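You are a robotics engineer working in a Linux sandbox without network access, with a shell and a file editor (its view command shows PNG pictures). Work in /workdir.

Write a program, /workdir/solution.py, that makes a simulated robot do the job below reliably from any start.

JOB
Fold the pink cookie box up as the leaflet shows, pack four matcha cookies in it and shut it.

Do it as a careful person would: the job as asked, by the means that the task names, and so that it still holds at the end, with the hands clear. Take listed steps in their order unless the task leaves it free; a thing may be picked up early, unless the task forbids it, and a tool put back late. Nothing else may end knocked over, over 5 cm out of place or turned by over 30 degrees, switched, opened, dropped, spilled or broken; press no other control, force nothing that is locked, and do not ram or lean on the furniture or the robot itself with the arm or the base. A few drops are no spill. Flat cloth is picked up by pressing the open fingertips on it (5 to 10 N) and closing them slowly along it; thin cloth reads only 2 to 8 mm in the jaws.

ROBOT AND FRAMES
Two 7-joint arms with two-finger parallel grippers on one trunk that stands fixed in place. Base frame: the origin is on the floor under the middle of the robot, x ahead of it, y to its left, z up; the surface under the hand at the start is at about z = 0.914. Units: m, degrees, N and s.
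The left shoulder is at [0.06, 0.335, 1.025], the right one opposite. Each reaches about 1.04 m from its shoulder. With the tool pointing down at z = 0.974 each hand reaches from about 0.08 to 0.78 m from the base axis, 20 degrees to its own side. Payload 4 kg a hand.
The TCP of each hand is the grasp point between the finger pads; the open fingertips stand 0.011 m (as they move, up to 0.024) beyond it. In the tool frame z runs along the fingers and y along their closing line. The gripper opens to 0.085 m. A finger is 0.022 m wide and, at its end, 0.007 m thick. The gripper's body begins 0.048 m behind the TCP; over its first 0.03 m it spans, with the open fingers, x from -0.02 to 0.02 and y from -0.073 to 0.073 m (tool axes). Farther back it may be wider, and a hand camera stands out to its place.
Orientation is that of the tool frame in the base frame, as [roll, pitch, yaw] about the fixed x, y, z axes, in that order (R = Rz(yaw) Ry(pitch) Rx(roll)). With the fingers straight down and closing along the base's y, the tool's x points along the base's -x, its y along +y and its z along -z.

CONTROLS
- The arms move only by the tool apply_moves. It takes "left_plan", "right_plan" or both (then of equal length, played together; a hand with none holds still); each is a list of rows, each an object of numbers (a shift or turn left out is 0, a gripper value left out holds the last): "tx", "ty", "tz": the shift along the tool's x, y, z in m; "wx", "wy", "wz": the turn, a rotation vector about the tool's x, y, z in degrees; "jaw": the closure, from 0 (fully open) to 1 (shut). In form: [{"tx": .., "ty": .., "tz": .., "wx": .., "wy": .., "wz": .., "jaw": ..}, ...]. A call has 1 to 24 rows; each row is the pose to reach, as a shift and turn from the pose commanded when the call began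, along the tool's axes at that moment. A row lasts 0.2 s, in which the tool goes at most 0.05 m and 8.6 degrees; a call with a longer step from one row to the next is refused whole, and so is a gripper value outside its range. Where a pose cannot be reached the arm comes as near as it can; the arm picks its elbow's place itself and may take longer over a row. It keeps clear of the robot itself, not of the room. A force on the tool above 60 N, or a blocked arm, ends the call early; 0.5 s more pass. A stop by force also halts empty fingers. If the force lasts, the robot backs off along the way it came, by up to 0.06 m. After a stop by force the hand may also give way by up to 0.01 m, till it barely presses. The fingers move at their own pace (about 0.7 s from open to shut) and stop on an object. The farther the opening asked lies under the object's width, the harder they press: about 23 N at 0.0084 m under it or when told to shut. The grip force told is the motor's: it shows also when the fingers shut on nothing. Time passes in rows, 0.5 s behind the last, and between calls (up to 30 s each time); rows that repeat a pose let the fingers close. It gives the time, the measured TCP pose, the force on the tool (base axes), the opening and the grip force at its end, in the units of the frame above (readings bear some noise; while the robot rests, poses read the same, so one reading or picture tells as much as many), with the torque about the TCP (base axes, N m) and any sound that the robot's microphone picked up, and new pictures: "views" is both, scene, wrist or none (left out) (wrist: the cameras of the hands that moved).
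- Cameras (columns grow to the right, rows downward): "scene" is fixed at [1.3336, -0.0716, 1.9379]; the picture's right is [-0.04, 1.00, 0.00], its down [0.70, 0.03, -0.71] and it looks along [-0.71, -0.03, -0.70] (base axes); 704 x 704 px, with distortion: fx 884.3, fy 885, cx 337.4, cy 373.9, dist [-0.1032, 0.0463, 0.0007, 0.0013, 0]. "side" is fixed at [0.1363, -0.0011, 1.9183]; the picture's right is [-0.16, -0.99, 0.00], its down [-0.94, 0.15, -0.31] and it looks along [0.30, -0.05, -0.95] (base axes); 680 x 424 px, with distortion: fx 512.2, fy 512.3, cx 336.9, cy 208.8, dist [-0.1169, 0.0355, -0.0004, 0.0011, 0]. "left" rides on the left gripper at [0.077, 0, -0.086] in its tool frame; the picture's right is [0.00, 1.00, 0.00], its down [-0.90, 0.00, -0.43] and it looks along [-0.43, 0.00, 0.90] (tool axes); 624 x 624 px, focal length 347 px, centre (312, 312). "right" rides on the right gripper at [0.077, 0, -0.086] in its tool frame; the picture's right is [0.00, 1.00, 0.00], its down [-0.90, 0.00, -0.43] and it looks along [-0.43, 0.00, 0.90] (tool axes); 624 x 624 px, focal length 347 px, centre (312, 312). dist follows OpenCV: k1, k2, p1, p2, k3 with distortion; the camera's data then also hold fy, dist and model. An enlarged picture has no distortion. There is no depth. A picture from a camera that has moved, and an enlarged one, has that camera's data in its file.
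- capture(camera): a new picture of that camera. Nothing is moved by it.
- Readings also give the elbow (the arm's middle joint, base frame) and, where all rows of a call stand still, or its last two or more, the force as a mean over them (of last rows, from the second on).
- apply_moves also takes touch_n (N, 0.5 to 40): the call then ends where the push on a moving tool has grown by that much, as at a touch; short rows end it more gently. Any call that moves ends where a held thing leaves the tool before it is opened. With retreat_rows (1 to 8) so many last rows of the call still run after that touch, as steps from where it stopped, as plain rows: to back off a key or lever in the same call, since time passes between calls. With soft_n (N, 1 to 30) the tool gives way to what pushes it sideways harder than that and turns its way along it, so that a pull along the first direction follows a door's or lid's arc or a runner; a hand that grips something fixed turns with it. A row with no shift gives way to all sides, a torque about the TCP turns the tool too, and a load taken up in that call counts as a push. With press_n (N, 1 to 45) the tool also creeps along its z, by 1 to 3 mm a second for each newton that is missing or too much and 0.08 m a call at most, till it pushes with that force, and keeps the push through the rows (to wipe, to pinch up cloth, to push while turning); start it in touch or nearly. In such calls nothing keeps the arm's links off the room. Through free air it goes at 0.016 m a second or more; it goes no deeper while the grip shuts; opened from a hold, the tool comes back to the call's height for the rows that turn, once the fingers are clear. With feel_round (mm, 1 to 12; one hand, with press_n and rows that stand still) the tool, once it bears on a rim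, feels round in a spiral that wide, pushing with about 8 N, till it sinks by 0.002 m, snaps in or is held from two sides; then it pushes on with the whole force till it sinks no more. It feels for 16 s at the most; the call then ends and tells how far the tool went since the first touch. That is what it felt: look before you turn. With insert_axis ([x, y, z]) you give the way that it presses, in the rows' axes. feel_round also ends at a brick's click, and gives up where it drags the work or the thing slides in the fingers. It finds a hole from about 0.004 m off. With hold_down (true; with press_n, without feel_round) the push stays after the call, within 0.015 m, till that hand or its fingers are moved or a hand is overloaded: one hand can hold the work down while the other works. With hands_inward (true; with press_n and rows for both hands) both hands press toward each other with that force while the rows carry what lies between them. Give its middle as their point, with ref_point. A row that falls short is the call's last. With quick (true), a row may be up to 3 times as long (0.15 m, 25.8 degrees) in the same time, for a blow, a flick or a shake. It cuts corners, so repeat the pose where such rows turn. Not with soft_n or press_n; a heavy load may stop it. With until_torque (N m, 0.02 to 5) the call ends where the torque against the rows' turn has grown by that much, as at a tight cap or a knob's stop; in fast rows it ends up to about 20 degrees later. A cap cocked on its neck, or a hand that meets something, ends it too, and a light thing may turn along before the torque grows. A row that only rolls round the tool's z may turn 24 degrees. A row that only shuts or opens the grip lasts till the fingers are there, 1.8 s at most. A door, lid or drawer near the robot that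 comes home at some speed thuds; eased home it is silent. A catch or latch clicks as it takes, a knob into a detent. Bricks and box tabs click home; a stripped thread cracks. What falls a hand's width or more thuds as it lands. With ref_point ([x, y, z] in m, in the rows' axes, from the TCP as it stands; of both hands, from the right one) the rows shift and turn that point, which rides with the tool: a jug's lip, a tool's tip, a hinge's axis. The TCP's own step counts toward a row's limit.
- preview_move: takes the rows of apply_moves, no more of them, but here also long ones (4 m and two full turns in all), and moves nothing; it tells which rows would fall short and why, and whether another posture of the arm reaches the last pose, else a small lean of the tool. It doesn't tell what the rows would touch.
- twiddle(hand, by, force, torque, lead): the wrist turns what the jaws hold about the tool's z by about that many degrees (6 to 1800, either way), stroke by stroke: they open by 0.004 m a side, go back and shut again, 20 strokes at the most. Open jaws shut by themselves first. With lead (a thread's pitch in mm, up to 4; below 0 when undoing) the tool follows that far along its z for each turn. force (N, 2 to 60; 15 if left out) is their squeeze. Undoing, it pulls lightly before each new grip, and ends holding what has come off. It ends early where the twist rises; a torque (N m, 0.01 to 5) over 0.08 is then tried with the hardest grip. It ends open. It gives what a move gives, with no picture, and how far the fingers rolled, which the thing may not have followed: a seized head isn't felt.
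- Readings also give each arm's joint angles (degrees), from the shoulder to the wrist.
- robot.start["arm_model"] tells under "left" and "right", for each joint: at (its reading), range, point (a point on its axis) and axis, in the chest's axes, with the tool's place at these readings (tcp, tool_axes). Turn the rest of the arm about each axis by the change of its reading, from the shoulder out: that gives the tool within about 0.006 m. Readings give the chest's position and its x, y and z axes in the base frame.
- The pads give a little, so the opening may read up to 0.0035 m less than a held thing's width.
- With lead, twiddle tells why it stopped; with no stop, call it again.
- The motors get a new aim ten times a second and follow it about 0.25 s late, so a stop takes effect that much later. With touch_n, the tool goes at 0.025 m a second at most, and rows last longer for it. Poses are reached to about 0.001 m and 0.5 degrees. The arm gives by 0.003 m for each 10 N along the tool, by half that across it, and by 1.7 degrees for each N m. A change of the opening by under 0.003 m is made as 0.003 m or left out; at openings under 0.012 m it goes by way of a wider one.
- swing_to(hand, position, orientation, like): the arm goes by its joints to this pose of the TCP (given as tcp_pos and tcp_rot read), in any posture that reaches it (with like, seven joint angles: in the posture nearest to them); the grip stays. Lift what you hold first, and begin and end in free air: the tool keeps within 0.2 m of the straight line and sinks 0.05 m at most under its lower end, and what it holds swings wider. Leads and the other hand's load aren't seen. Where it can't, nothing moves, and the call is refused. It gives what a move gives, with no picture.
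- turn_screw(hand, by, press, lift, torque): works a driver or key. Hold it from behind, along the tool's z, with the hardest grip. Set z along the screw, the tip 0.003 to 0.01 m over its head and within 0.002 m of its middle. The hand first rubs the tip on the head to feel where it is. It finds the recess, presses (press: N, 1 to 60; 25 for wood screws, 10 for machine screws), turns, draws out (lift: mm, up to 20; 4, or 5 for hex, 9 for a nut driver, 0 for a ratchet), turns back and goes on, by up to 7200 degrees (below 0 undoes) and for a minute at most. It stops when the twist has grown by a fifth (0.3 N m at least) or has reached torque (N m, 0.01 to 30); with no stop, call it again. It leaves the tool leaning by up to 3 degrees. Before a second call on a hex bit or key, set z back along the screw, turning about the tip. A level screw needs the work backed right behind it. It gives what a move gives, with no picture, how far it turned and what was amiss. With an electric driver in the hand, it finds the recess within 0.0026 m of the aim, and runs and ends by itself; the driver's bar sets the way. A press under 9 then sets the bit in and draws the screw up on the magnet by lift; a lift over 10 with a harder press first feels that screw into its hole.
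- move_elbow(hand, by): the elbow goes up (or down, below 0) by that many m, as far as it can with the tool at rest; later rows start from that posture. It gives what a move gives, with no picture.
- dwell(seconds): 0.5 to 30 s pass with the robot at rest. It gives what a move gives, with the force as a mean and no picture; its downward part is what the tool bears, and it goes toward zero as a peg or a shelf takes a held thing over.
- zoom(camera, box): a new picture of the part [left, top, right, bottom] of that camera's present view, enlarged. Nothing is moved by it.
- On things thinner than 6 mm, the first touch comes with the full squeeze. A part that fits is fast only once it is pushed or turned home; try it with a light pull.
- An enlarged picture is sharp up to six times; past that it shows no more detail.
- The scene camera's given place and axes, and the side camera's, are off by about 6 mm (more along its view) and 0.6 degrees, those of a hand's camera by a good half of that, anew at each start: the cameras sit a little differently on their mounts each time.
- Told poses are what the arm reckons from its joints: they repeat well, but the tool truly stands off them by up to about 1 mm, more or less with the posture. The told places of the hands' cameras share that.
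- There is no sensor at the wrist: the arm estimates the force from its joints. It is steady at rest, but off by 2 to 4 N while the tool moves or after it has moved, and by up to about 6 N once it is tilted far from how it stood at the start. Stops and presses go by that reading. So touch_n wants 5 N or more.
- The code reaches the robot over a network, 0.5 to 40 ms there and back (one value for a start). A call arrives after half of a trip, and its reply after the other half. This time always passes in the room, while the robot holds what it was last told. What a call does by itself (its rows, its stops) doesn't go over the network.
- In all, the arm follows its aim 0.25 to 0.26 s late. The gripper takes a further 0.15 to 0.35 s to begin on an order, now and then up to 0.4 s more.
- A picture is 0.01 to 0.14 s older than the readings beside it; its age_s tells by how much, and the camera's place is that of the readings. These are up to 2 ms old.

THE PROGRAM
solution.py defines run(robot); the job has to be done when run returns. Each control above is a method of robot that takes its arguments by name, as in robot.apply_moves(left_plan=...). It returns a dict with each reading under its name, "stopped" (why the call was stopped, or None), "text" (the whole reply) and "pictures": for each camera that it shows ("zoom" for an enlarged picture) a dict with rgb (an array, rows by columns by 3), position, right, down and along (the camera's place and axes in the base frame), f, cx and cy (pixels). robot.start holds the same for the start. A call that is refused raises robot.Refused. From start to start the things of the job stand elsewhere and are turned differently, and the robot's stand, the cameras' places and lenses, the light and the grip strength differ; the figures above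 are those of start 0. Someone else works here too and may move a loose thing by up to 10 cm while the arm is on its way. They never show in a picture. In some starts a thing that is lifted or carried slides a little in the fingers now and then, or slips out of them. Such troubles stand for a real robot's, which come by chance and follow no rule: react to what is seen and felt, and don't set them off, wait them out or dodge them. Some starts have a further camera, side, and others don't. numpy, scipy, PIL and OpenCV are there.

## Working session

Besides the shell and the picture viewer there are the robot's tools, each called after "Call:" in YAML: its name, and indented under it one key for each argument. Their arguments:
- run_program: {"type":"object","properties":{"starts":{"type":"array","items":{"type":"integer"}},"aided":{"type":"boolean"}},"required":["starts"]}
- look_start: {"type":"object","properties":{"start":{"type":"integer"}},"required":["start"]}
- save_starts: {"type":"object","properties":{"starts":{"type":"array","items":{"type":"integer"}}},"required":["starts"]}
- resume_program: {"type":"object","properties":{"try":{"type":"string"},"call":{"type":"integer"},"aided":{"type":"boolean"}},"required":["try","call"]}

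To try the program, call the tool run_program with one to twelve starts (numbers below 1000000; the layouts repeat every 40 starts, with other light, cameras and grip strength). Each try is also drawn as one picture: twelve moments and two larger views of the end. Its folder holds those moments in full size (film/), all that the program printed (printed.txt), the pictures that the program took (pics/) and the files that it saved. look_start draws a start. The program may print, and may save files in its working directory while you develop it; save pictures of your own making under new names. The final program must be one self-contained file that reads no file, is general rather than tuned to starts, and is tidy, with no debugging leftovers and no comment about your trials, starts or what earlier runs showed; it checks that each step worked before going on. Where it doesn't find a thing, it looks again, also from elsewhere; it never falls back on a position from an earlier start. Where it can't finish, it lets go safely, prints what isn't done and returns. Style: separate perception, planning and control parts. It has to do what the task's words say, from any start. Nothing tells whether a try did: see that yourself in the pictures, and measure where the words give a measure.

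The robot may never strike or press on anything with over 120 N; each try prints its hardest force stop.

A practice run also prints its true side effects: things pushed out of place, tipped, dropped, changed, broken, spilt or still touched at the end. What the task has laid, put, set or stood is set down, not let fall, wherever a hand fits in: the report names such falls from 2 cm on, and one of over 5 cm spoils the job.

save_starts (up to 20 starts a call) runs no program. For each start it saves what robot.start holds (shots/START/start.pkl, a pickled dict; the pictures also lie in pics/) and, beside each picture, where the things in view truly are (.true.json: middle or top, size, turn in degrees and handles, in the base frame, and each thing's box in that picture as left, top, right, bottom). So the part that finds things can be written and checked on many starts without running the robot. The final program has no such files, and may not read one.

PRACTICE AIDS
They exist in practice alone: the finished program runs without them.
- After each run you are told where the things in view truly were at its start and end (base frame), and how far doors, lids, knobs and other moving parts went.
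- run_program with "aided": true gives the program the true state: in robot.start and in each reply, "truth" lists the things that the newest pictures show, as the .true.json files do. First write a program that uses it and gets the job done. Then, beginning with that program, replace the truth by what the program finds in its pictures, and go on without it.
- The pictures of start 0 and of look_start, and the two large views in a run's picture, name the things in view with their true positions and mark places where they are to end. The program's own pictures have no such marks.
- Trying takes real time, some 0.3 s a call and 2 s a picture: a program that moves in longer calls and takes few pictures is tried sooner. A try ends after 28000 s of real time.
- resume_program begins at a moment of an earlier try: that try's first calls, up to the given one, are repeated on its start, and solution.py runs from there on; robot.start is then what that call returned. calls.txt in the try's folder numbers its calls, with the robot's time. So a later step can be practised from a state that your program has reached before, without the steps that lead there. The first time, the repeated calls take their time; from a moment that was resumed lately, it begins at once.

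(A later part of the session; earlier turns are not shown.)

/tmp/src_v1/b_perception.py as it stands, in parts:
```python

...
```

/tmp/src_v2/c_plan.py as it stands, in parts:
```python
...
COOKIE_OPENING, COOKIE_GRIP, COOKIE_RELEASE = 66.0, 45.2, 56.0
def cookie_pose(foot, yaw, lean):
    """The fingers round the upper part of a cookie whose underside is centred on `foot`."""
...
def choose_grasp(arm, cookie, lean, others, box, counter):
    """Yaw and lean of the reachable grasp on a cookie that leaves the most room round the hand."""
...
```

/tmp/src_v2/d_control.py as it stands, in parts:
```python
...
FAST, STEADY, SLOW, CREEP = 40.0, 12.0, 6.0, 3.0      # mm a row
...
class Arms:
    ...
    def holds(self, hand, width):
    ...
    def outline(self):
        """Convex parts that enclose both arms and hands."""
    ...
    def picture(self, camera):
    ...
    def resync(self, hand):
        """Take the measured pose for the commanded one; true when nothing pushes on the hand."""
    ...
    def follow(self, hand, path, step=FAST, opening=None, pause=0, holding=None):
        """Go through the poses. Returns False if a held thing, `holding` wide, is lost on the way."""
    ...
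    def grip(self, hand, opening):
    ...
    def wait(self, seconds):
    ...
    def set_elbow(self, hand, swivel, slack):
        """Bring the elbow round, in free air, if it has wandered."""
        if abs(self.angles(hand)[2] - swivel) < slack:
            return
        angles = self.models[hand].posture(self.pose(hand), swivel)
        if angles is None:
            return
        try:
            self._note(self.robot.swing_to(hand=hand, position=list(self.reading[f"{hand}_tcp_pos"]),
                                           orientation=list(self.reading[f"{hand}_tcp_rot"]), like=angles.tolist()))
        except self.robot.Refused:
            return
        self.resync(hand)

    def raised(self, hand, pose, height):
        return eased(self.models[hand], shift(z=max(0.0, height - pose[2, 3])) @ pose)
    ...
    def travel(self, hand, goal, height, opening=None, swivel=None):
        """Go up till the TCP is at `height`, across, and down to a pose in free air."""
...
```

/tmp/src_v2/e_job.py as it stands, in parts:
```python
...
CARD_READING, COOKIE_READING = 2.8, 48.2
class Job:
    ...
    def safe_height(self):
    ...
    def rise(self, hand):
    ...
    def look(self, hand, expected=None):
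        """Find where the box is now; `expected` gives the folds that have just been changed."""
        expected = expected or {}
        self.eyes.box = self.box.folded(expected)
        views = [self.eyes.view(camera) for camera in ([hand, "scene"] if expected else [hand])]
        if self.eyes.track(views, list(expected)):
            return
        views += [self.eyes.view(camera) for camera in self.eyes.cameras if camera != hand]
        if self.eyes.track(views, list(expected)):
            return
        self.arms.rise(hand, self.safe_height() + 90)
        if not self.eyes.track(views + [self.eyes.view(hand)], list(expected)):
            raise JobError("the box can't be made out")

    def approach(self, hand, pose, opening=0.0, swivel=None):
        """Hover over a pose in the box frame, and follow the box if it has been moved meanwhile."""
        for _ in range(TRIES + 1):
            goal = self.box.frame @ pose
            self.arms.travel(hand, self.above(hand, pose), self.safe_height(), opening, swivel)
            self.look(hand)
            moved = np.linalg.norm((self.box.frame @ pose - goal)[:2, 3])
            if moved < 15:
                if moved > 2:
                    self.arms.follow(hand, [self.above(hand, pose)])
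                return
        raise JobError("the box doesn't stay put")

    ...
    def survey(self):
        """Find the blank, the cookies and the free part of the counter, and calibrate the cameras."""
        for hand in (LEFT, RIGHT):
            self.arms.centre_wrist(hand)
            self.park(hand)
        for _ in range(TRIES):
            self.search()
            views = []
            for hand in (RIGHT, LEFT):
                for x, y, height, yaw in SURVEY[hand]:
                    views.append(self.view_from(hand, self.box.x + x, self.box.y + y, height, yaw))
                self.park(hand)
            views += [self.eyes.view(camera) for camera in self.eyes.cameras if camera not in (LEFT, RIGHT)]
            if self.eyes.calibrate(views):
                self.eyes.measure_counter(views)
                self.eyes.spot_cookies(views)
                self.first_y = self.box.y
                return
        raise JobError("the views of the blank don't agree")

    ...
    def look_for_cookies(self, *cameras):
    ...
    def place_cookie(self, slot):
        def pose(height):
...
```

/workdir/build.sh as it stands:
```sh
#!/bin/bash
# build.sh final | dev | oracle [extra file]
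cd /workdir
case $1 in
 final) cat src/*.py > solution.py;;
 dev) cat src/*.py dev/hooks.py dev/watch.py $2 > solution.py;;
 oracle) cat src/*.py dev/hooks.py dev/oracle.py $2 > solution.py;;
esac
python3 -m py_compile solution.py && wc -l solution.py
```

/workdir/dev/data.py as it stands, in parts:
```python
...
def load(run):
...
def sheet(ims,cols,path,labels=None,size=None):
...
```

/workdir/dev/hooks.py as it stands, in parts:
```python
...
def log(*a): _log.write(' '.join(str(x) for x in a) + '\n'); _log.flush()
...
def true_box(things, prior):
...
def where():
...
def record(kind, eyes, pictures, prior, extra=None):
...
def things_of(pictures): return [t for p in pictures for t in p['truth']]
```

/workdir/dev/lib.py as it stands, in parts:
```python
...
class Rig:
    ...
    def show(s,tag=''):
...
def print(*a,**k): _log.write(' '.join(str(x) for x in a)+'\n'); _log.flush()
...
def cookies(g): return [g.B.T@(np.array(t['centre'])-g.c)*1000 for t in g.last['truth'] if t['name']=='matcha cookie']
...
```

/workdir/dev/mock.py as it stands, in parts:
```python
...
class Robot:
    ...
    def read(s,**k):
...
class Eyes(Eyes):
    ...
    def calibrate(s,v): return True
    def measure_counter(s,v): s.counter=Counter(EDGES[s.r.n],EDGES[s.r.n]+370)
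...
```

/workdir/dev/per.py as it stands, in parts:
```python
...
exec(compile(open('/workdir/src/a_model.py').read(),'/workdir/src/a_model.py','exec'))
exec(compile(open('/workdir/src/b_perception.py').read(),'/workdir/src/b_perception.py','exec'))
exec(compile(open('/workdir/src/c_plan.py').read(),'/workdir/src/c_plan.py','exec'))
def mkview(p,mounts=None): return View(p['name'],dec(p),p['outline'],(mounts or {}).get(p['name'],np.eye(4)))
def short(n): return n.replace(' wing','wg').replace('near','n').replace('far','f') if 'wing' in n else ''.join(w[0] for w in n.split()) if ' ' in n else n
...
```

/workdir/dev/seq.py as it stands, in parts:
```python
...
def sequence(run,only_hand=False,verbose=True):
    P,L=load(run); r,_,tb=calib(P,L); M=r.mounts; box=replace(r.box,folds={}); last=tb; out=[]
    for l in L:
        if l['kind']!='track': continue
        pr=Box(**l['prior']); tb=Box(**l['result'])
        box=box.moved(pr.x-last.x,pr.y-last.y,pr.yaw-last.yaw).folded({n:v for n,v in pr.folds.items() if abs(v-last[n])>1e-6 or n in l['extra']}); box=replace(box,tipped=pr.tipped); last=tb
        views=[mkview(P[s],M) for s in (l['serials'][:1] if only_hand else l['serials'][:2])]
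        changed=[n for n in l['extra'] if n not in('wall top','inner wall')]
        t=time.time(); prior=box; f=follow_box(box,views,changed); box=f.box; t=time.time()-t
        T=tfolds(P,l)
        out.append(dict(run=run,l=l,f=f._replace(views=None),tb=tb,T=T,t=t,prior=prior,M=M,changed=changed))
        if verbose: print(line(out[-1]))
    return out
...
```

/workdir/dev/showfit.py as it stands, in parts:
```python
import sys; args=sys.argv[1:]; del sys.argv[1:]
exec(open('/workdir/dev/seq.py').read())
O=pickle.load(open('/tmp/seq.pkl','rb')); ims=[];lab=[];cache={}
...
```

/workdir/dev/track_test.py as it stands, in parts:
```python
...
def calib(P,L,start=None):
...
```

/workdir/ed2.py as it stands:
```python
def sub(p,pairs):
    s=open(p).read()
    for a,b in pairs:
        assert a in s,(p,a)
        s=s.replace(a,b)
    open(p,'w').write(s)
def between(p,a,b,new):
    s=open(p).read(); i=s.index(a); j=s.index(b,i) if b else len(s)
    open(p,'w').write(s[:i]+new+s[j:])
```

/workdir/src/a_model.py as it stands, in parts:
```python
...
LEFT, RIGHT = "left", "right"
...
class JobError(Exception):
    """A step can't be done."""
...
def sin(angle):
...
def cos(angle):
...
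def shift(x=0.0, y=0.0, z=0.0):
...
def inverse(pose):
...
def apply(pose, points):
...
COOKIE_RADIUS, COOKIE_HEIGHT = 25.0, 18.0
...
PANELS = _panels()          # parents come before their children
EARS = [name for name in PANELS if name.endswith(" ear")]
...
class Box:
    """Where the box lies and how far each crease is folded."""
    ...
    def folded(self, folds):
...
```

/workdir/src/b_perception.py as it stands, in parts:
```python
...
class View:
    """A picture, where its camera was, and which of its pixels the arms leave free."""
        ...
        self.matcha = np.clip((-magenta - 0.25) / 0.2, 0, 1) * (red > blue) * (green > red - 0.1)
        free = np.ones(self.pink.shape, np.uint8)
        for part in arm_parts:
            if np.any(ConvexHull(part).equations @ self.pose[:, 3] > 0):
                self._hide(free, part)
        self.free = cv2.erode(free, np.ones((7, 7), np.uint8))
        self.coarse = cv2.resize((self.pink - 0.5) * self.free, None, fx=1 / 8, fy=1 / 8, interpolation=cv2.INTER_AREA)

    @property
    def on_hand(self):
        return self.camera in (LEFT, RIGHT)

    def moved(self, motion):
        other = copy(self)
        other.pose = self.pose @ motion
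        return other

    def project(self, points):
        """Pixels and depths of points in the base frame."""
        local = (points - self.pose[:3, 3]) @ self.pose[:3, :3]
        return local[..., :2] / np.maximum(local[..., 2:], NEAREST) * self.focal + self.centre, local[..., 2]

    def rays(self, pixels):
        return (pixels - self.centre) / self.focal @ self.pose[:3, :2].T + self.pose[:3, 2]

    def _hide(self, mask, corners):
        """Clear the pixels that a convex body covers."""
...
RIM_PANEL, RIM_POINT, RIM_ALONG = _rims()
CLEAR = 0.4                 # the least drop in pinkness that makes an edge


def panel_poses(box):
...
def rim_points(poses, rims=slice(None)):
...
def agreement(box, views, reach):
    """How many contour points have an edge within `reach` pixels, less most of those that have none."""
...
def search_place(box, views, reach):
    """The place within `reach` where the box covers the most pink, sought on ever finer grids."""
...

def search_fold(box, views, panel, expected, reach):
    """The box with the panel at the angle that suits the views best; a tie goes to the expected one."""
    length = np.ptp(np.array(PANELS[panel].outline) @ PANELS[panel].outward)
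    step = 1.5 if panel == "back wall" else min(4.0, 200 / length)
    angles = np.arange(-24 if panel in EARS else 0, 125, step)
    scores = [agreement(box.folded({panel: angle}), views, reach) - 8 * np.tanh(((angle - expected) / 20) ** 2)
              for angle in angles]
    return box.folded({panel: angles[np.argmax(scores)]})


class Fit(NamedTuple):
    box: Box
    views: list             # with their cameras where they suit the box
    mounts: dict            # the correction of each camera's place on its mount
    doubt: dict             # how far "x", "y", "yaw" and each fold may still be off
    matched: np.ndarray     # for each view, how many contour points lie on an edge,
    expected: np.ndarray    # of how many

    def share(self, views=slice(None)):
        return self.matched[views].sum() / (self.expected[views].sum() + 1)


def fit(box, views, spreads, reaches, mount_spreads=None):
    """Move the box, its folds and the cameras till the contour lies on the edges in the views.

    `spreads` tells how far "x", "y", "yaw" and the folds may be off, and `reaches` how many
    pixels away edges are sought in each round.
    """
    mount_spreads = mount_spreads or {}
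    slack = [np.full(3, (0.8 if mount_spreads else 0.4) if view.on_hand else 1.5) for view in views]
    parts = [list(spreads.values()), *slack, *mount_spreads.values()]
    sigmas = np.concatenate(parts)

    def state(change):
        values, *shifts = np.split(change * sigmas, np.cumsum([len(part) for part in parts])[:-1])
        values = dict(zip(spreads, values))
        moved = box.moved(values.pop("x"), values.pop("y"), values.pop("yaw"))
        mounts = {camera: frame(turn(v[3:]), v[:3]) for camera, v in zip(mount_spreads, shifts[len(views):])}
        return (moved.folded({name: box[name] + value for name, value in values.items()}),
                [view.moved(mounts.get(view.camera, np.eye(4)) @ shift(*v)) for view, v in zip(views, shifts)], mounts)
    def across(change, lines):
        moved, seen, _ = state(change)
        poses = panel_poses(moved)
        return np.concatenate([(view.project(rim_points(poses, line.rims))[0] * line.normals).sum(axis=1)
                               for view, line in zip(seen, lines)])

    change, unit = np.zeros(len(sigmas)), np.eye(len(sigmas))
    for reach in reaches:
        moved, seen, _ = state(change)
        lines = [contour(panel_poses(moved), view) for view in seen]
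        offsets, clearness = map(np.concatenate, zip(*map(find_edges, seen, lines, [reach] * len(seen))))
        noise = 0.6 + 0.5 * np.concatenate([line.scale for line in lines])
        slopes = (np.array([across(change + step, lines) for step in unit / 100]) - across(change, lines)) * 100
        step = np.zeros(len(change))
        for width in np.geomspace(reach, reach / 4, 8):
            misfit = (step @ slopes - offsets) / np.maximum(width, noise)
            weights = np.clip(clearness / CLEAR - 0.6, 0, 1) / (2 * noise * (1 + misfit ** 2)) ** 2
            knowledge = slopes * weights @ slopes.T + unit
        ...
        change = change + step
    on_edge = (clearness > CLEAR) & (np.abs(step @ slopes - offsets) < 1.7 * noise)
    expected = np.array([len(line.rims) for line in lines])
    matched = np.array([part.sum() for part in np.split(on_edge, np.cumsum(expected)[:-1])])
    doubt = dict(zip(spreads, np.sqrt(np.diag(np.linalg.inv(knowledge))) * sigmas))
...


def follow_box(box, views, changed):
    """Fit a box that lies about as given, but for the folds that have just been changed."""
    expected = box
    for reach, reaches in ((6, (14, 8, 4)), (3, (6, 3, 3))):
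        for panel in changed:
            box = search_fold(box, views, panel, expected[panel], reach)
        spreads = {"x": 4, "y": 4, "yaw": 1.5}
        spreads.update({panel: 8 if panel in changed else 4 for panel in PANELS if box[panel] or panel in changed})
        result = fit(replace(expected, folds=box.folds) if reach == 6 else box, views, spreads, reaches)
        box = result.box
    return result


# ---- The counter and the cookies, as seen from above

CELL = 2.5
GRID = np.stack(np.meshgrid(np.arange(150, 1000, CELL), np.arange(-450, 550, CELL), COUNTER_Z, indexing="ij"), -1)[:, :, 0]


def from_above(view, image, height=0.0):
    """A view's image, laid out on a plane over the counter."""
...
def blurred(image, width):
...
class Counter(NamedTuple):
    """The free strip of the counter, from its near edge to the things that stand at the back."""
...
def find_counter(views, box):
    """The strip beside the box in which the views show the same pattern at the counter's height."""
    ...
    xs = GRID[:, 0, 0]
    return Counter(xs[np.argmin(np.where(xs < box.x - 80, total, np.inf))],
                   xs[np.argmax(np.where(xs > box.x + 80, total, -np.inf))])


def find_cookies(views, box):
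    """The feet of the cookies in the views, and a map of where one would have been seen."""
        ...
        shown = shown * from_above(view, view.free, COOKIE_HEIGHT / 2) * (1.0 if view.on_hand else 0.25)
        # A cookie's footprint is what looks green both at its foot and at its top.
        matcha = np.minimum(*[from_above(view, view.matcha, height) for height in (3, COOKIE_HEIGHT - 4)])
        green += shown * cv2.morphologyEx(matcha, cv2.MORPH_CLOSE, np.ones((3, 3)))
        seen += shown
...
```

```bash
cd /workdir && cat > /tmp/c5.py <<'E'
__name__='x';exec(open('/workdir/dev/track_test.py').read())
ims=[];lab=[]
for run in RUNS:
    P,L=load(run); r,_,tb=calib(P,L); out=[]
    for l in L:
        if l['kind']!='cookies' or not l['where'].startswith('pick'): continue
        p=P[l['serials'][0]]; v=mkview(p,r.mounts); F,cov=find_cookies([v],Box(**l['result']))
        T2=[np.array([*th['centre'][:2],th['foot_top_z'][0]])*1000 for th in p['truth'] if th['name']=='matcha cookie']
        tcp=np.array(p['reading']['left_tcp_pos'])*1000; c=min(T2,key=lambda c:np.linalg.norm(c-tcp)); f=min(F,key=lambda f:np.linalg.norm(c-f))
        u=(c-v.pose[:3,3])[:2];u/=np.linalg.norm(u); e=(f-c)[:2]
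        out.append('%.1f/%.1f'%(e@u,np.cross(u,e)))
        if len(ims)<12 and np.linalg.norm(e)>1.5:
            im=np.uint8(np.clip(v.rgb*np.where(v.free>0,1.3,.8)[...,None],0,255))
            for z,col in((0,(255,0,0)),(18,(0,255,255))):
                for a in range(0,360,15): cv2.circle(im,tuple(np.int32(v.project(c+(25*cos(a),25*sin(a),z))[0]*16)),14,col,-1,cv2.LINE_AA,4)
            q=np.int32(v.project(c)[0]); ims.append(im[max(0,q[1]-110):q[1]+110,q[0]-110:q[0]+110]);lab.append(run[4:]+' '+out[-1])
    print(run,*out)
sheet(ims,6,'/tmp/a.png',lab,size=300)
E
python3 /tmp/c5.py 2>&1 | grep -v -i deprec
```

```text
053_start1 -0.3/-0.1 -0.7/0.8 -0.2/-0.3 -2.4/-0.5 -0.2/0.1 -0.5/-0.1
053_start2 -3.1/1.1 -3.0/0.7 -2.5/1.0 -2.4/0.2
053_start7 -0.9/-0.4 -1.8/-0.3 -0.8/-0.6 0.4/1.6 -1.9/-0.1
053_start10 -0.5/-1.1 -2.2/-0.7 -0.2/-0.5 -1.3/-0.8
053_start12 -1.4/1.2 -2.4/1.6 -1.5/2.1 -1.7/1.0
053_start15 -2.6/-0.5 5.3/1.9 -1.8/0.4 -2.5/0.1 -2.6/-0.2
053_start17 -1.7/-0.3 -2.0/-0.6 -2.1/0.5 -1.5/-0.5 -1.9/-0.5
053_start19 -1.3/-0.3 -1.4/-0.2 -1.3/0.6 2.5/4.7 -0.6/-0.2
```

View /tmp/a.png

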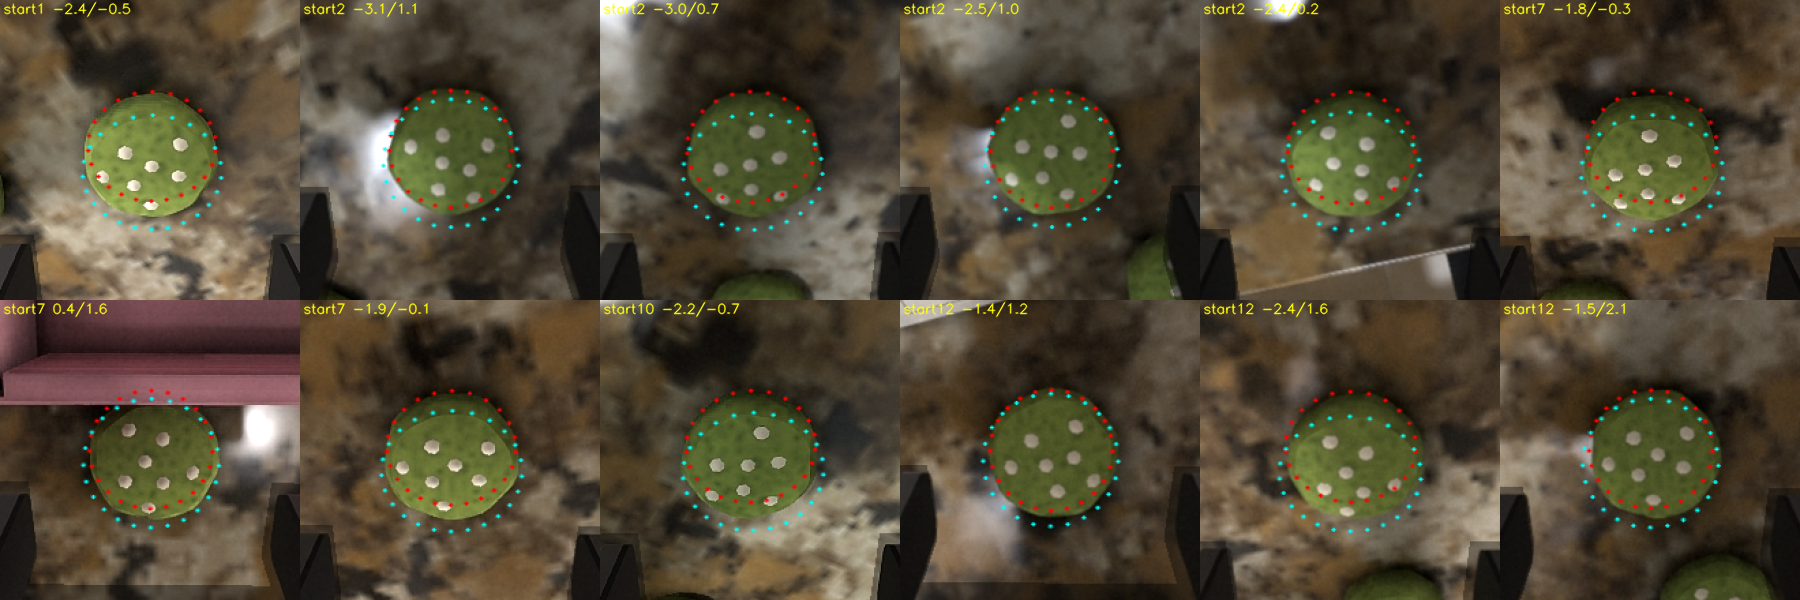

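```bash
cd /workdir && python3 - <<'E'
from ed2 import *
sub('src/b_perception.py',[('for height in (3, COOKIE_HEIGHT - 4)])','for height in (1, COOKIE_HEIGHT / 2)])'),
("        # A cookie's footprint is what looks green both at its foot and at its top.","        # A cookie's footprint is what looks green both at its foot and at its widest."),
("green += shown * cv2.morphologyEx(matcha, cv2.MORPH_CLOSE, np.ones((3, 3)))","green += shown * cv2.morphologyEx(matcha, cv2.MORPH_CLOSE, np.ones((3, 3)))     # over the chips")])
E
python3 /tmp/c5.py 2>&1 | grep -v -i deprec
```

```text
053_start1 1.1/0.1 0.6/0.7 1.3/-0.3 0.2/-0.4 1.1/0.3 1.8/-0.1
053_start2 -1.8/0.9 -0.6/0.7 -1.0/1.2 0.1/0.3
053_start7 0.2/-0.6 0.8/-0.0 0.4/-0.5 2.6/1.7 0.4/0.2
053_start10 0.8/-1.1 -0.0/-0.5 1.1/-0.2 1.3/-0.9
053_start12 -0.5/1.2 0.4/1.9 0.0/2.0 0.7/1.2
053_start15 -1.5/-0.5 6.3/1.9 0.8/0.7 -0.9/0.0 -0.3/-0.2
053_start17 -0.4/-0.2 -0.4/-0.7 0.5/0.4 -0.2/-0.4 0.3/-0.5
053_start19 0.1/-0.2 1.3/-0.3 -0.0/0.8 4.0/4.7 1.9/-0.1
```

```bash
cd /workdir && python3 - <<'E'
from ed2 import *
p='src/b_perception.py'
between(p,'def search_fold(','class Fit(','''def search_folds(box, views, options, expected, reach):
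    """The box with that option for its folds which suits the views best; a tie goes to the expected folds."""
    def score(folds):
        surprise = sum((angle - expected[panel]) ** 2 for panel, angle in folds.items())
        return agreement(box.folded(folds), views, reach) - 8 * np.tanh(surprise / 400)

    return box.folded(max(options, key=score))


def fold_options(panel):
    length = np.ptp(np.array(PANELS[panel].outline) @ PANELS[panel].outward)
    step = 1.5 if panel == "back wall" else min(4.0, 200 / length)
    return [{panel: angle} for angle in np.arange(-24 if panel in EARS else 0, 125, step)]


''')
sub(p,[('''    slack = [np.full(3, (0.8 if mount_spreads else 0.4) if view.on_hand else 1.5) for view in views]
    parts = [list(spreads.values()), *slack, *mount_spreads.values()]
''','''    slack = [np.full(3, (0.8 if mount_spreads else 0.4) if view.on_hand else 1.5) for view in views]
    parts = [list(spreads.values()), *slack, *mount_spreads.values(), np.full(len(views), BLOOM)]
'''),
('''        return np.concatenate([(view.project(rim_points(poses, line.rims))[0] * line.normals).sum(axis=1)
                               for view, line in zip(seen, lines)])
''','''        return np.concatenate([(view.project(rim_points(poses, line.rims))[0] * line.normals).sum(axis=1) + bloom
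                               for view, line, bloom in zip(seen, lines, change[-len(views):] * BLOOM)])
'''),
('''        noise = 0.6 + 0.5''','''        offsets -= np.repeat(change[-len(views):] * BLOOM, expected)
        noise = 0.6 + 0.5'''),
('''        offsets, clearness = map(np.concatenate''','''        expected = np.array([len(line.rims) for line in lines])
        offsets, clearness = map(np.concatenate'''),
('''    expected = np.array([len(line.rims) for line in lines])
    matched''','''    matched'''),
('''CLEAR = 0.4                 # the least drop in pinkness that makes an edge
''','''CLEAR = 0.4                 # the least drop in pinkness that makes an edge
BLOOM = 0.5                 # by how many pixels a picture's blur may widen or narrow the pink
''')])
between(p,'def follow_box(','# ---- The counter and','''def follow_box(box, views, changed):
    """Fit a box that lies about as given, but for the folds that have just been changed."""
    expected = box
    if len(changed) > 1:    # they may have sprung back together
        options = [{panel: box[panel] * share for panel in changed} for share in np.arange(0.2, 1.1, 0.025)]
        box = search_folds(box, views, options, expected, 8)
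    for reach, reaches in ((6, (14, 8, 4)), (3, (6, 3, 3))):
        for panel in changed:
            if panel != "wall top":
                box = search_folds(box, views, fold_options(panel), expected, reach)
        spreads = {"x": 2.5, "y": 2.5, "yaw": 1.0}
        spreads.update({panel: 8 if panel in changed else 3 for panel in PANELS if box[panel] or panel in changed})
        result = fit(box, views, spreads, reaches)
        box = result.box
    return result


''')
sub('dev/seq.py',[("changed=[n for n in l['extra'] if n not in('wall top','inner wall')]","changed=list(l['extra'])")])
E
(python3 dev/seq.py all & python3 dev/seq.py all h; wait) 2>&1 | tail; python3 dev/seqstat.py /tmp/seq.pkl
```

```text
/tmp/seq.pkl 556 time [0.06 2.76]
mean [ 0.44  0.1  -0.11] std [0.95 1.01 0.22]
3_2  93 bend_lid/approach           1.6 -0.4 -0.2 | [17] [77] d 1.7 2.4 0.5 | iw=98/93~3
3_12  41 fold_front_wall/level_ears -0.4 -0.3 -0.2 | [109 186] [141 192] d 0.5 0.6 0.1 | *ns=79/87~1 *fs=88/88~1
3_15  47 fold_front_wall             1.1  0.2 -0.3 | [ 67 161] [ 85 191] d 1.3 0.6 0.2 | *fw=92/90~1 *wt=81/70~8 *iw=98/109~8
3_15  50 fold_front_wall             2.2 -0.4 -0.4 | [ 81 161] [ 85 186] d 0.9 0.5 0.2 | *fw=91/90~1 *wt=81/73~8 *iw=98/106~8
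3_19  99 shut_lid/tuck_lid           0.4 -0.2 -0.1 | [122 133] [124 155] d 0.7 0.5 0.2 | wt=81/91~3 *bw=87/87~1 *lid=86/87~1 *flap=85/91~7
5_9  44 fold_front_wall             1.7  1.3 -0.3 | [ 75 181] [ 93 229] d 0.5 1.0 0.1 | *fw=51/52~1 *wt=47/31~5 *iw=55/70~5 ns=82/88~3
5_9  47 fold_front_wall             1.7  1.5 -0.4 | [ 73 190] [ 79 228] d 0.5 1.0 0.1 | *fw=52/52~1 *wt=44/32~5 *iw=59/72~5
5_9  50 fold_front_wall             1.6  1.3 -0.2 | [ 77 191] [ 78 228] d 0.5 1.0 0.1 | *fw=52/52~1 *wt=45/33~5 *iw=60/72~5
5_9  53 fold_front_wall             1.7  1.6 -0.3 | [ 76 182] [ 77 227] d 0.5 1.0 0.1 | *fw=52/52~1 *wt=45/33~5 *iw=60/72~5
5_11  44 fold_front_wall            -0.5  0.2  0.4 | [ 56 194] [ 57 238] d 0.6 1.1 0.1 | *fw=52/52~1 *wt=46/32~6 *iw=56/70~7 ns=81/87~3
5_11  47 fold_front_wall            -0.1  0.2  0.1 | [ 56 182] [ 57 231] d 0.6 1.1 0.1 | *fw=53/52~1 *wt=43/33~6 *iw=79/72~8
5_11  50 fold_front_wall            -0.4  0.3  0.2 | [ 56 187] [ 58 231] d 0.6 1.1 0.1 | *fw=53/52~1 *wt=43/33~6 *iw=79/72~8
5_11  53 fold_front_wall            -0.3  0.3  0.2 | [ 55 188] [ 56 228] d 0.6 1.1 0.1 | *fw=53/52~1 *wt=44/34~6 *iw=79/72~8
5_14  44 fold_front_wall             0.7  0.9 -0.3 | [ 73 172] [ 79 182] d 0.6 1.2 0.1 | *fw=54/52~1 *wt=43/32~5 *iw=57/71~5
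5_14  47 fold_front_wall             0.8 -1.3 -0.1 | [ 94 164] [107 174] d 0.5 0.9 0.1 | *fw=50/52~2 *wt=48/32~6 *iw=53/72~6
5_14  50 fold_front_wall             0.8 -0.4 -0.3 | [ 64 163] [ 76 175] d 0.6 1.1 0.1 | *fw=50/52~2 *wt=49/33~6 *iw=53/72~6
5_14  53 fold_front_wall             0.4 -0.8 -0.2 | [ 64 162] [ 73 173] d 0.6 0.9 0.1 | *fw=50/52~2 *wt=47/33~6 *iw=56/72~6
5_6  44 fold_front_wall             0.3  1.2  0.1 | [ 50 162] [ 81 182] d 0.5 1.2 0.2 | *fw=51/52~1 *wt=47/32~5 *iw=55/70~5 fs=79/88~1
5_6  47 fold_front_wall             0.4  0.6 -0.0 | [ 72 164] [ 72 196] d 0.5 0.9 0.1 | *fw=51/52~1 *wt=41/33~5 *iw=63/72~5
5_6  50 fold_front_wall             0.4  0.6 -0.0 | [ 73 161] [ 73 191] d 0.5 1.0 0.1 | *fw=51/52~1 *wt=46/33~5 *iw=58/72~5
5_6  53 fold_front_wall             0.7  0.7  0.2 | [ 72 158] [ 72 191] d 0.5 0.9 0.1 | *fw=51/52~1 *wt=44/33~5 *iw=60/72~6
4_0  50 front_wall/roll_front_wall  1.1 -0.3 -0.6 | [101 201] [102 208] d 0.5 0.8 0.1 | *fw=53/52~1 *wt=45/56~5 *iw=50/37~5
4_0  53 front_wall/roll_front_wall  1.3 -0.0 -0.4 | [102 203] [103 210] d 0.5 0.8 0.1 | *fw=53/52~1 *wt=44/56~5 *iw=50/37~5
4_0  56 front_wall/roll_front_wall  1.7  0.5 -0.5 | [124 207] [124 213] d 0.5 0.8 0.1 | *fw=54/52~1 *wt=47/56~4 *iw=47/37~4
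```

```bash
cd /workdir && python3 - <<'E'
from ed2 import *
p='src/b_perception.py'
s=open(p).read()
s+='''

# ---- What is known

HAND_MOUNT_SPREAD, FIXED_MOUNT_SPREAD = (3, 3, 3, 0.35, 0.35, 0.35), (6, 6, 10, 0.6, 0.6, 0.6)


class Eyes:
    """Keeps the places of the box, the cookies and the counter up to date from pictures."""

    def __init__(self, arms):
        self.arms = arms
        self.cameras = list(arms.robot.start["pictures"])
        self.mounts = {camera: np.eye(4) for camera in self.cameras}
        self.box, self.counter, self.cookies = None, None, []

    def view(self, camera):
        return View(camera, self.arms.picture(camera), self.arms.outline(), self.mounts[camera])

    @staticmethod
    def _fit_blank(box, views, reaches):
        mount_spreads = {view.camera: HAND_MOUNT_SPREAD if view.on_hand else FIXED_MOUNT_SPREAD for view in views}
        return fit(box, views, {"x": 15, "y": 15, "yaw": 4}, reaches, mount_spreads)

    def find_blank(self, views):
        pink = blurred(sum(from_above(view, (view.pink - 0.2) * view.free) for view in views), 60)
        x, y, _ = GRID.reshape(-1, 3)[pink.argmax()]
        result = self._fit_blank(search_place(Box(x, y, 0), views, 210), views, (14, 8, 4))
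        if result.is_sound():
            self.box = result.box
        return result.is_sound()

    def survey(self, views):
        """Find where the cameras sit from views all round the blank, and then the counter and the cookies."""
        result = self._fit_blank(self.box, views, (24, 16, 10, 6, 4, 3, 3))
        if not result.is_sound() or np.any(result.matched < 0.5 * result.expected - 15):
            return False
        self.box = result.box
        self.mounts = {camera: mount @ result.mounts[camera] for camera, mount in self.mounts.items()}
        self.counter = find_counter(result.views, self.box)
        self.spot_cookies(result.views)
        return True

    def track(self, views, changed, last_chance=False):
        """Follow the box. False if the views don't show it, or the first of the changed folds, well enough."""
        result = follow_box(self.box, views, changed)
        if result.share < 0.8 or not result.is_sound():
            moved = follow_box(search_place(self.box, views, 120), views, changed)
            result = moved if moved.merit > result.merit + 15 else result
        vague = any(result.doubt[panel] > 5 for panel in changed[:1])
        if result.is_sound(0.45) if last_chance else result.is_sound() and not vague:
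            self.box = result.box
            return True
        return False

    def spot_cookies(self, views):
        """Note the cookies in the views, and keep those whose places the views don't show."""
        found, covered = find_cookies(views, self.box)
        for cookie in self.cookies:
            in_view = covered.flat[np.linalg.norm(GRID - cookie, axis=2).argmin()]
            if not in_view and all(np.linalg.norm(cookie - other) > 1.6 * COOKIE_RADIUS for other in found):
                found.append(cookie)
        self.cookies = found

    def forget_cookie(self, cookie):
        self.cookies = [other for other in self.cookies if other is not cookie]
'''
open(p,'w').write(s)
sub(p,[('''    def share(self, views=slice(None)):
        return self.matched[views].sum() / (self.expected[views].sum() + 1)
''','''    @property
    def share(self):
        return self.matched.sum() / (self.expected.sum() + 1)

    @property
    def merit(self):
        return self.matched.sum() - self.expected.sum() / 2

    def is_sound(self, least_share=0.68):
        return self.matched.sum() >= 50 and self.share >= least_share
'''),
('''    return Counter(xs[np.argmin(np.where(xs < box.x - 80, total, np.inf))],
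                   xs[np.argmax(np.where(xs > box.x + 80, total, -np.inf))])''','''    return Counter(xs[np.argmin(np.where(xs < box.x - 80, total, np.inf))] - 5,
                   xs[np.argmax(np.where(xs > box.x + 80, total, -np.inf))] - 5)''')])
sub('src/e_job.py',[('''            if self.eyes.calibrate(views):
                self.eyes.measure_counter(views)
                self.eyes.spot_cookies(views)
''','''            if self.eyes.survey(views):
''')])
between('src/e_job.py','        views = [self.eyes.view(camera) for camera in ([hand, "scene"]','    def approach(','''        views = [self.eyes.view(camera) for camera in (hand, "scene")]
        if self.eyes.track(views, list(expected)):
            return
        views += [self.eyes.view(camera) for camera in self.eyes.cameras if camera not in (hand, "scene")]
        if self.eyes.track(views, list(expected)):
            return
        pose = self.arms.aim[hand]
        self.arms.rise(hand, pose[2, 3] + 90)
        views += [self.eyes.view(camera) for camera in (hand, "scene")]
        self.arms.follow(hand, [pose])
        if not self.eyes.track(views, list(expected), last_chance=True):
            raise JobError("the box can't be made out")

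''')
sub('src/d_control.py',[('''        except self.robot.Refused:
            return
        self.resync(hand)
''','''        except self.robot.Refused:
            return
        self.wait(0.5)
        self.resync(hand)
''')])
E
grep -A3 -B1 cookies runs/053_start15/log.txt | head -30; grep cookies runs/053_start19/log.txt;  grep -A1 cookies runs/053_start1/log.txt | head -12
```

```text
survey (606.0 -230.9 -17.6) 
cookies survey [[-58, 247, 0], [-162, 212, 0], [-119, 316, 0], [28, 259, 0]]
59 hold/approach (606.0 -231.0 -17.7) 
67 fold_by_edge/approach (606.2 -231.4 -17.7) 
80 fold_sides/fold_by_edge (612.2 -234.2 -16.3) ns=21
--
574 lower_tray (497.5 -130.2 0.1) bw=40
cookies pack_cookies/look_for_cookies [[129, 152, 0], [19, 150, 0], [91, 236, 0], [214, 137, 0]]
cookies pick_cookie/look_for_cookies [[129, 152, 0], [19, 150, 0], [91, 236, 0], [214, 137, 0]]
593 pack_cookies/place_cookie (497.4 -130.0 0.2) 
cookies pack_cookies/look_for_cookies [[27, -30, 3], [19, 150, 0], [91, 236, 0], [129, 152, 0]]
cookies pick_cookie/look_for_cookies [[27, -30, 3], [19, 150, 0], [91, 236, 0], [165, 201, 0]]
cookies pack_cookies/look_for_cookies [[27, -30, 3], [19, 150, 0], [91, 236, 0], [166, 203, 0]]
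cookies pick_cookie/look_for_cookies [[27, -30, 3], [19, 150, 0], [91, 236, 0], [166, 203, 0]]
617 pack_cookies/place_cookie (497.4 -130.0 0.2) 
cookies pack_cookies/look_for_cookies [[27, -30, 3], [-28, -31, 3], [91, 236, 0], [19, 150, 0]]
cookies pick_cookie/look_for_cookies [[27, -30, 3], [-28, -31, 3], [91, 236, 0], [19, 150, 0]]
633 pack_cookies/place_cookie (497.4 -130.0 0.2) 
cookies pack_cookies/look_for_cookies [[27, -30, 3], [-28, -31, 3], [28, 26, 3], [19, 150, 0]]
cookies pick_cookie/look_for_cookies [[27, -30, 3], [-28, -31, 3], [28, 26, 3], [19, 150, 0]]
650 pack_cookies/place_cookie (497.4 -130.0 0.2) 
cookies pack_cookies/look_for_cookies [[27, -30, 3], [-28, -31, 3], [28, 26, 3], [-29, 25, 3]]
660 stop_box/approach (497.4 -130.0 0.2) 
670 bend_lid/approach (497.4 -130.4 0.3) 
697 shut_lid/take_over_lid (497.2 -130.0 -0.1) lid=70 bw=89
cookies survey [[-118, 220, 0], [44, 261, 0], [-40, 264, 0], [-183, 148, 0]]
cookies pack_cookies/look_for_cookies [[3, 198, 0], [170, 191, 0], [90, 217, 0], [-80, 147, 0]]
cookies pick_cookie/look_for_cookies [[3, 198, 0], [170, 191, 0], [90, 217, 0], [-80, 147, 0]]
572 pack_cookies/place_cookie (481.4 -150.8 0.3) 
cookies pack_cookies/look_for_cookies [[27, -30, 3], [-81, 147, 0], [90, 217, 0], [3, 198, 0]]
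cookies pick_cookie/look_for_cookies [[27, -30, 3], [-81, 147, 0], [90, 217, 0], [3, 198, 0]]
588 pack_cookies/place_cookie (481.4 -150.8 0.3) 
cookies pack_cookies/look_for_cookies [[27, -30, 3], [-29, -31, 3], [-81, 147, 0], [3, 198, 0]]
cookies pick_cookie/look_for_cookies [[27, -30, 3], [-29, -31, 3], [-81, 147, 0], [3, 198, 0]]
604 pack_cookies/place_cookie (481.4 -150.8 0.3) 
cookies pack_cookies/look_for_cookies [[27, -30, 3], [-29, -31, 3], [27, 24, 3], [-81, 147, 0]]
cookies pick_cookie/look_for_cookies [[27, -30, 3], [-29, -31, 3], [27, 24, 3], [-28, 141, 0]]
cookies pack_cookies/look_for_cookies [[27, -30, 3], [-29, -31, 3], [27, 24, 3], [19, 136, 0]]
cookies pick_cookie/look_for_cookies [[27, -30, 3], [-29, -31, 3], [27, 24, 3], [19, 136, 0]]
626 pack_cookies/place_cookie (481.4 -150.8 0.3) 
cookies pack_cookies/look_for_cookies [[27, -30, 3], [-29, -31, 3], [27, 24, 3], [-27, 25, 3]]
cookies survey [[-165, 252, 0], [-69, 343, 0], [-78, 254, 0], [-232, 222, 0]]
60 hold/approach (653.0 -160.2 -19.5) 
--
cookies pack_cookies/look_for_cookies [[37, 243, 0], [158, 296, 0], [119, 215, 0], [-36, 239, 0]]
cookies pick_cookie/look_for_cookies [[37, 243, 0], [158, 296, 0], [119, 215, 0], [-36, 239, 0]]
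   ! 568 pack_cookies/place_cookie  stopped in row 3 (left hand): the held thing left the tool; the commanded pose is now the measured one
cookies pack_cookies/look_for_cookies [[37, 243, 0], [158, 295, 0], [119, 215, 0], [-36, 239, 0]]
cookies pick_cookie/look_for_cookies [[37, 243, 0], [158, 295, 0], [119, 215, 0], [-36, 239, 0]]
   ! 576 pack_cookies/place_cookie  stopped in row 3 (left hand): the held thing left the tool; the commanded pose is now the measured one
cookies pack_cookies/look_for_cookies [[37, 243, 0], [159, 292, 0], [119, 215, 0], [-36, 239, 0]]
cookies pick_cookie/look_for_cookies [[37, 243, 0], [159, 292, 0], [119, 215, 0], [-36, 239, 0]]
586 pack_cookies/place_cookie (547.8 -111.8 0.8) 
```

```bash
cd /workdir && cat > dev/watch.py <<'E'
_view0 = View.__init__
def _view(self, camera, picture, *a): _view0(self, camera, picture, *a); self.picture = picture
View.__init__ = _view
_fit0 = fit
def fit(*a, **k):
    fit.last = _fit0(*a, **k); fit.all.append(fit.last); return fit.last
fit.all = []
def state(eyes): return dict(mounts=eyes.mounts, counter=eyes.counter and tuple(eyes.counter), cookies=eyes.cookies)
def report(kind, eyes, views, prior, ok, changed=()):
    pics = [v.picture for v in views]; things = things_of(pics); tb, folds = true_box(things, eyes.box) if things and eyes.box else (None, {})
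    record(kind, eyes, pics, prior, dict(changed=list(changed), ok=ok, **state(eyes)))
    f = next((f for f in fit.all if f.box is eyes.box), fit.last); n = len(fit.all); fit.all = []; b = f.box
    names = [k for k in PANELS if k in changed or prior and abs(b[k] - prior[k]) > 3.5 or k in folds and abs(folds[k] - b[k]) > 6]
    log('%.0f' % eyes.arms.reading['time_s'], '#%d' % pics[0]['serial'], where(), 'OK' if ok else 'FAIL', '(%.0f %.0f %.1f)' % (b.x, b.y, b.yaw),
        'err %.1f %.1f %.1f' % (b.x - tb.x, b.y - tb.y, b.yaw - tb.yaw) if tb else '', '%.2f' % f.share, f.matched.tolist(), 'S' * (n > 2),
        *['%s=%.0f%s' % (short(k), b[k], '/%.0f' % folds[k] if k in folds else '') for k in names])
class Eyes(Eyes):
    def find_blank(self, views):
        ok = super().find_blank(views); report('find', self, views, None, ok); return ok
    def survey(self, views):
        prior = self.box; ok = super().survey(views); report('calibrate', self, views, prior, ok); log('counter', self.counter); return ok
    def track(self, views, changed, **k):
        prior = self.box; ok = super().track(views, changed, **k); report('track', self, views, prior, ok, changed); return ok
    def spot_cookies(self, views):
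        super().spot_cookies(views); pics = [v.picture for v in views]; record('cookies', self, pics, self.box, state(self))
        T = [np.array([*t['centre'][:2], t['foot_top_z'][0]]) * 1000 for t in things_of(pics) if t['name'] == 'matcha cookie']
        log('%.0f' % self.arms.reading['time_s'], '#%d' % pics[0]['serial'], 'cookies', where()[:4], *[str(np.round(apply(inverse(self.box.frame), c)).astype(int).tolist()) + ('~%.0f' % min(np.linalg.norm(c - t) for t in T) if T else '') for c in self.cookies])
_print0 = print
def print(*a): _print0(*a); log(*a)
E
python3 - <<'E'
import sys; sys.path.insert(0,'/workdir')
from ed2 import *
between('/workdir/src/e_job.py','    def pick_cookie(','    def place_cookie(','''    def close_in(self, cookie, grasp):
        """Come down over a cookie, looking on the way. Returns where it is now, or None if it is gone."""
        seen = cookie
        for height in (55, 28):
            self.arms.follow(LEFT, [shift(*seen - cookie + (0, 0, height)) @ grasp], step=STEADY)
            self.look_for_cookies(LEFT)
            before, seen = seen, min(self.eyes.cookies, key=lambda place: np.linalg.norm(place - cookie), default=None)
            if seen is None or np.linalg.norm(seen - before) > 8:
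                return None
        return seen

    def pick_cookie(self, cookie, least_lean):
        """Take the cookie that was seen at this place. Returns the wrist's lean, or None if it isn't held."""
        others = [other for other in self.eyes.cookies if other is not cookie]
        yaw, lean = choose_grasp(self.arms.models[LEFT], cookie, least_lean, others, self.box, self.eyes.counter)
        grasp = cookie_pose(cookie, yaw, lean)
        self.arms.travel(LEFT, shift(z=55) @ grasp, self.safe_height(), COOKIE_OPENING)
        seen = self.close_in(cookie, grasp)
        if seen is None:
            return None
        self.arms.follow(LEFT, [shift(*seen - cookie + (0, 0, z)) @ grasp for z in (22, 0)], step=STEADY)
        self.arms.grip(LEFT, COOKIE_GRIP)
        self.eyes.forget_cookie(seen)
        return lean if self.arms.holds(LEFT, COOKIE_READING) else None

''')
E
./build.sh dev
cat > /tmp/t1.py <<'E'
__name__='x';exec(open('/workdir/dev/track_test.py').read())
rng=np.random.default_rng(0)
class A: 
    class robot: start={'pictures':['scene','left','right']}
for run in RUNS[:5]:
    P,L=load(run); e=Eyes(A); l=[l for l in L if l['kind']=='find'][-1]; tb=Box(**l['result'])
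    ok=e.find_blank([mkview(P[s]) for s in l['serials'] if P[s]['name']!='side']); print(run,ok,'%.1f %.1f'%(e.box.x-tb.x,e.box.y-tb.y))
    l=[l for l in L if l['kind']=='calibrate'][-1]; print(e.survey([mkview(P[s]) for s in l['serials'] if P[s]['name']!='side']),e.counter,len(e.cookies))
    for l in L:
        if l['kind']!='track' or len(l['serials'])<2 or rng.random()<.5: continue
        tb=Box(**l['result']); a=rng.uniform(0,360); d=rng.choice([8,15,25,50,100]); e.box=tb.moved(d*cos(a),d*sin(a),rng.uniform(-1,1)*min(d/3,20))
        t=time.time(); ok=e.track([mkview(P[s],e.mounts) for s in l['serials'][:2]],[]); b=e.box; err=np.array([b.x-tb.x,b.y-tb.y,b.yaw-tb.yaw])
        if not ok or np.abs(err).max()>3: print('  ',l['serials'][0],l['where'],d,ok,err.round(1),'%.1fs'%(time.time()-t))
        else: print('.',end='')
E
python3 /tmp/t1.py
```

```text
1822 solution.py
053_start1 True -0.9 -1.2
True Counter(edge=np.float64(457.5), back=np.float64(840.0)) 4
.....   44 fold_front_wall/fold_by_edge 15 False [ -9.  -12.    1.2] 0.3s
.......053_start2 True -0.8 -1.1
True Counter(edge=np.float64(452.5), back=np.float64(850.0)) 4
..........053_start7 True 4.1 -0.9
True Counter(edge=np.float64(307.5), back=np.float64(652.5)) 4
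......   44 fold_front_wall/fold_by_edge 15 True [2.8 6.9 0.4] 0.1s
.....   101 shut_lid 15 True [0.1 3.1 0.3] 0.2s
053_start10 True -5.4 -1.1
True Counter(edge=np.float64(450.0), back=np.float64(812.5)) 4
..............053_start12 True 1.1 1.1
True Counter(edge=np.float64(232.5), back=np.float64(650.0)) 4
....   44 fold_front_wall/fold_by_edge 15 True [ -1.  -13.7  -0.2] 0.1s
.......
```

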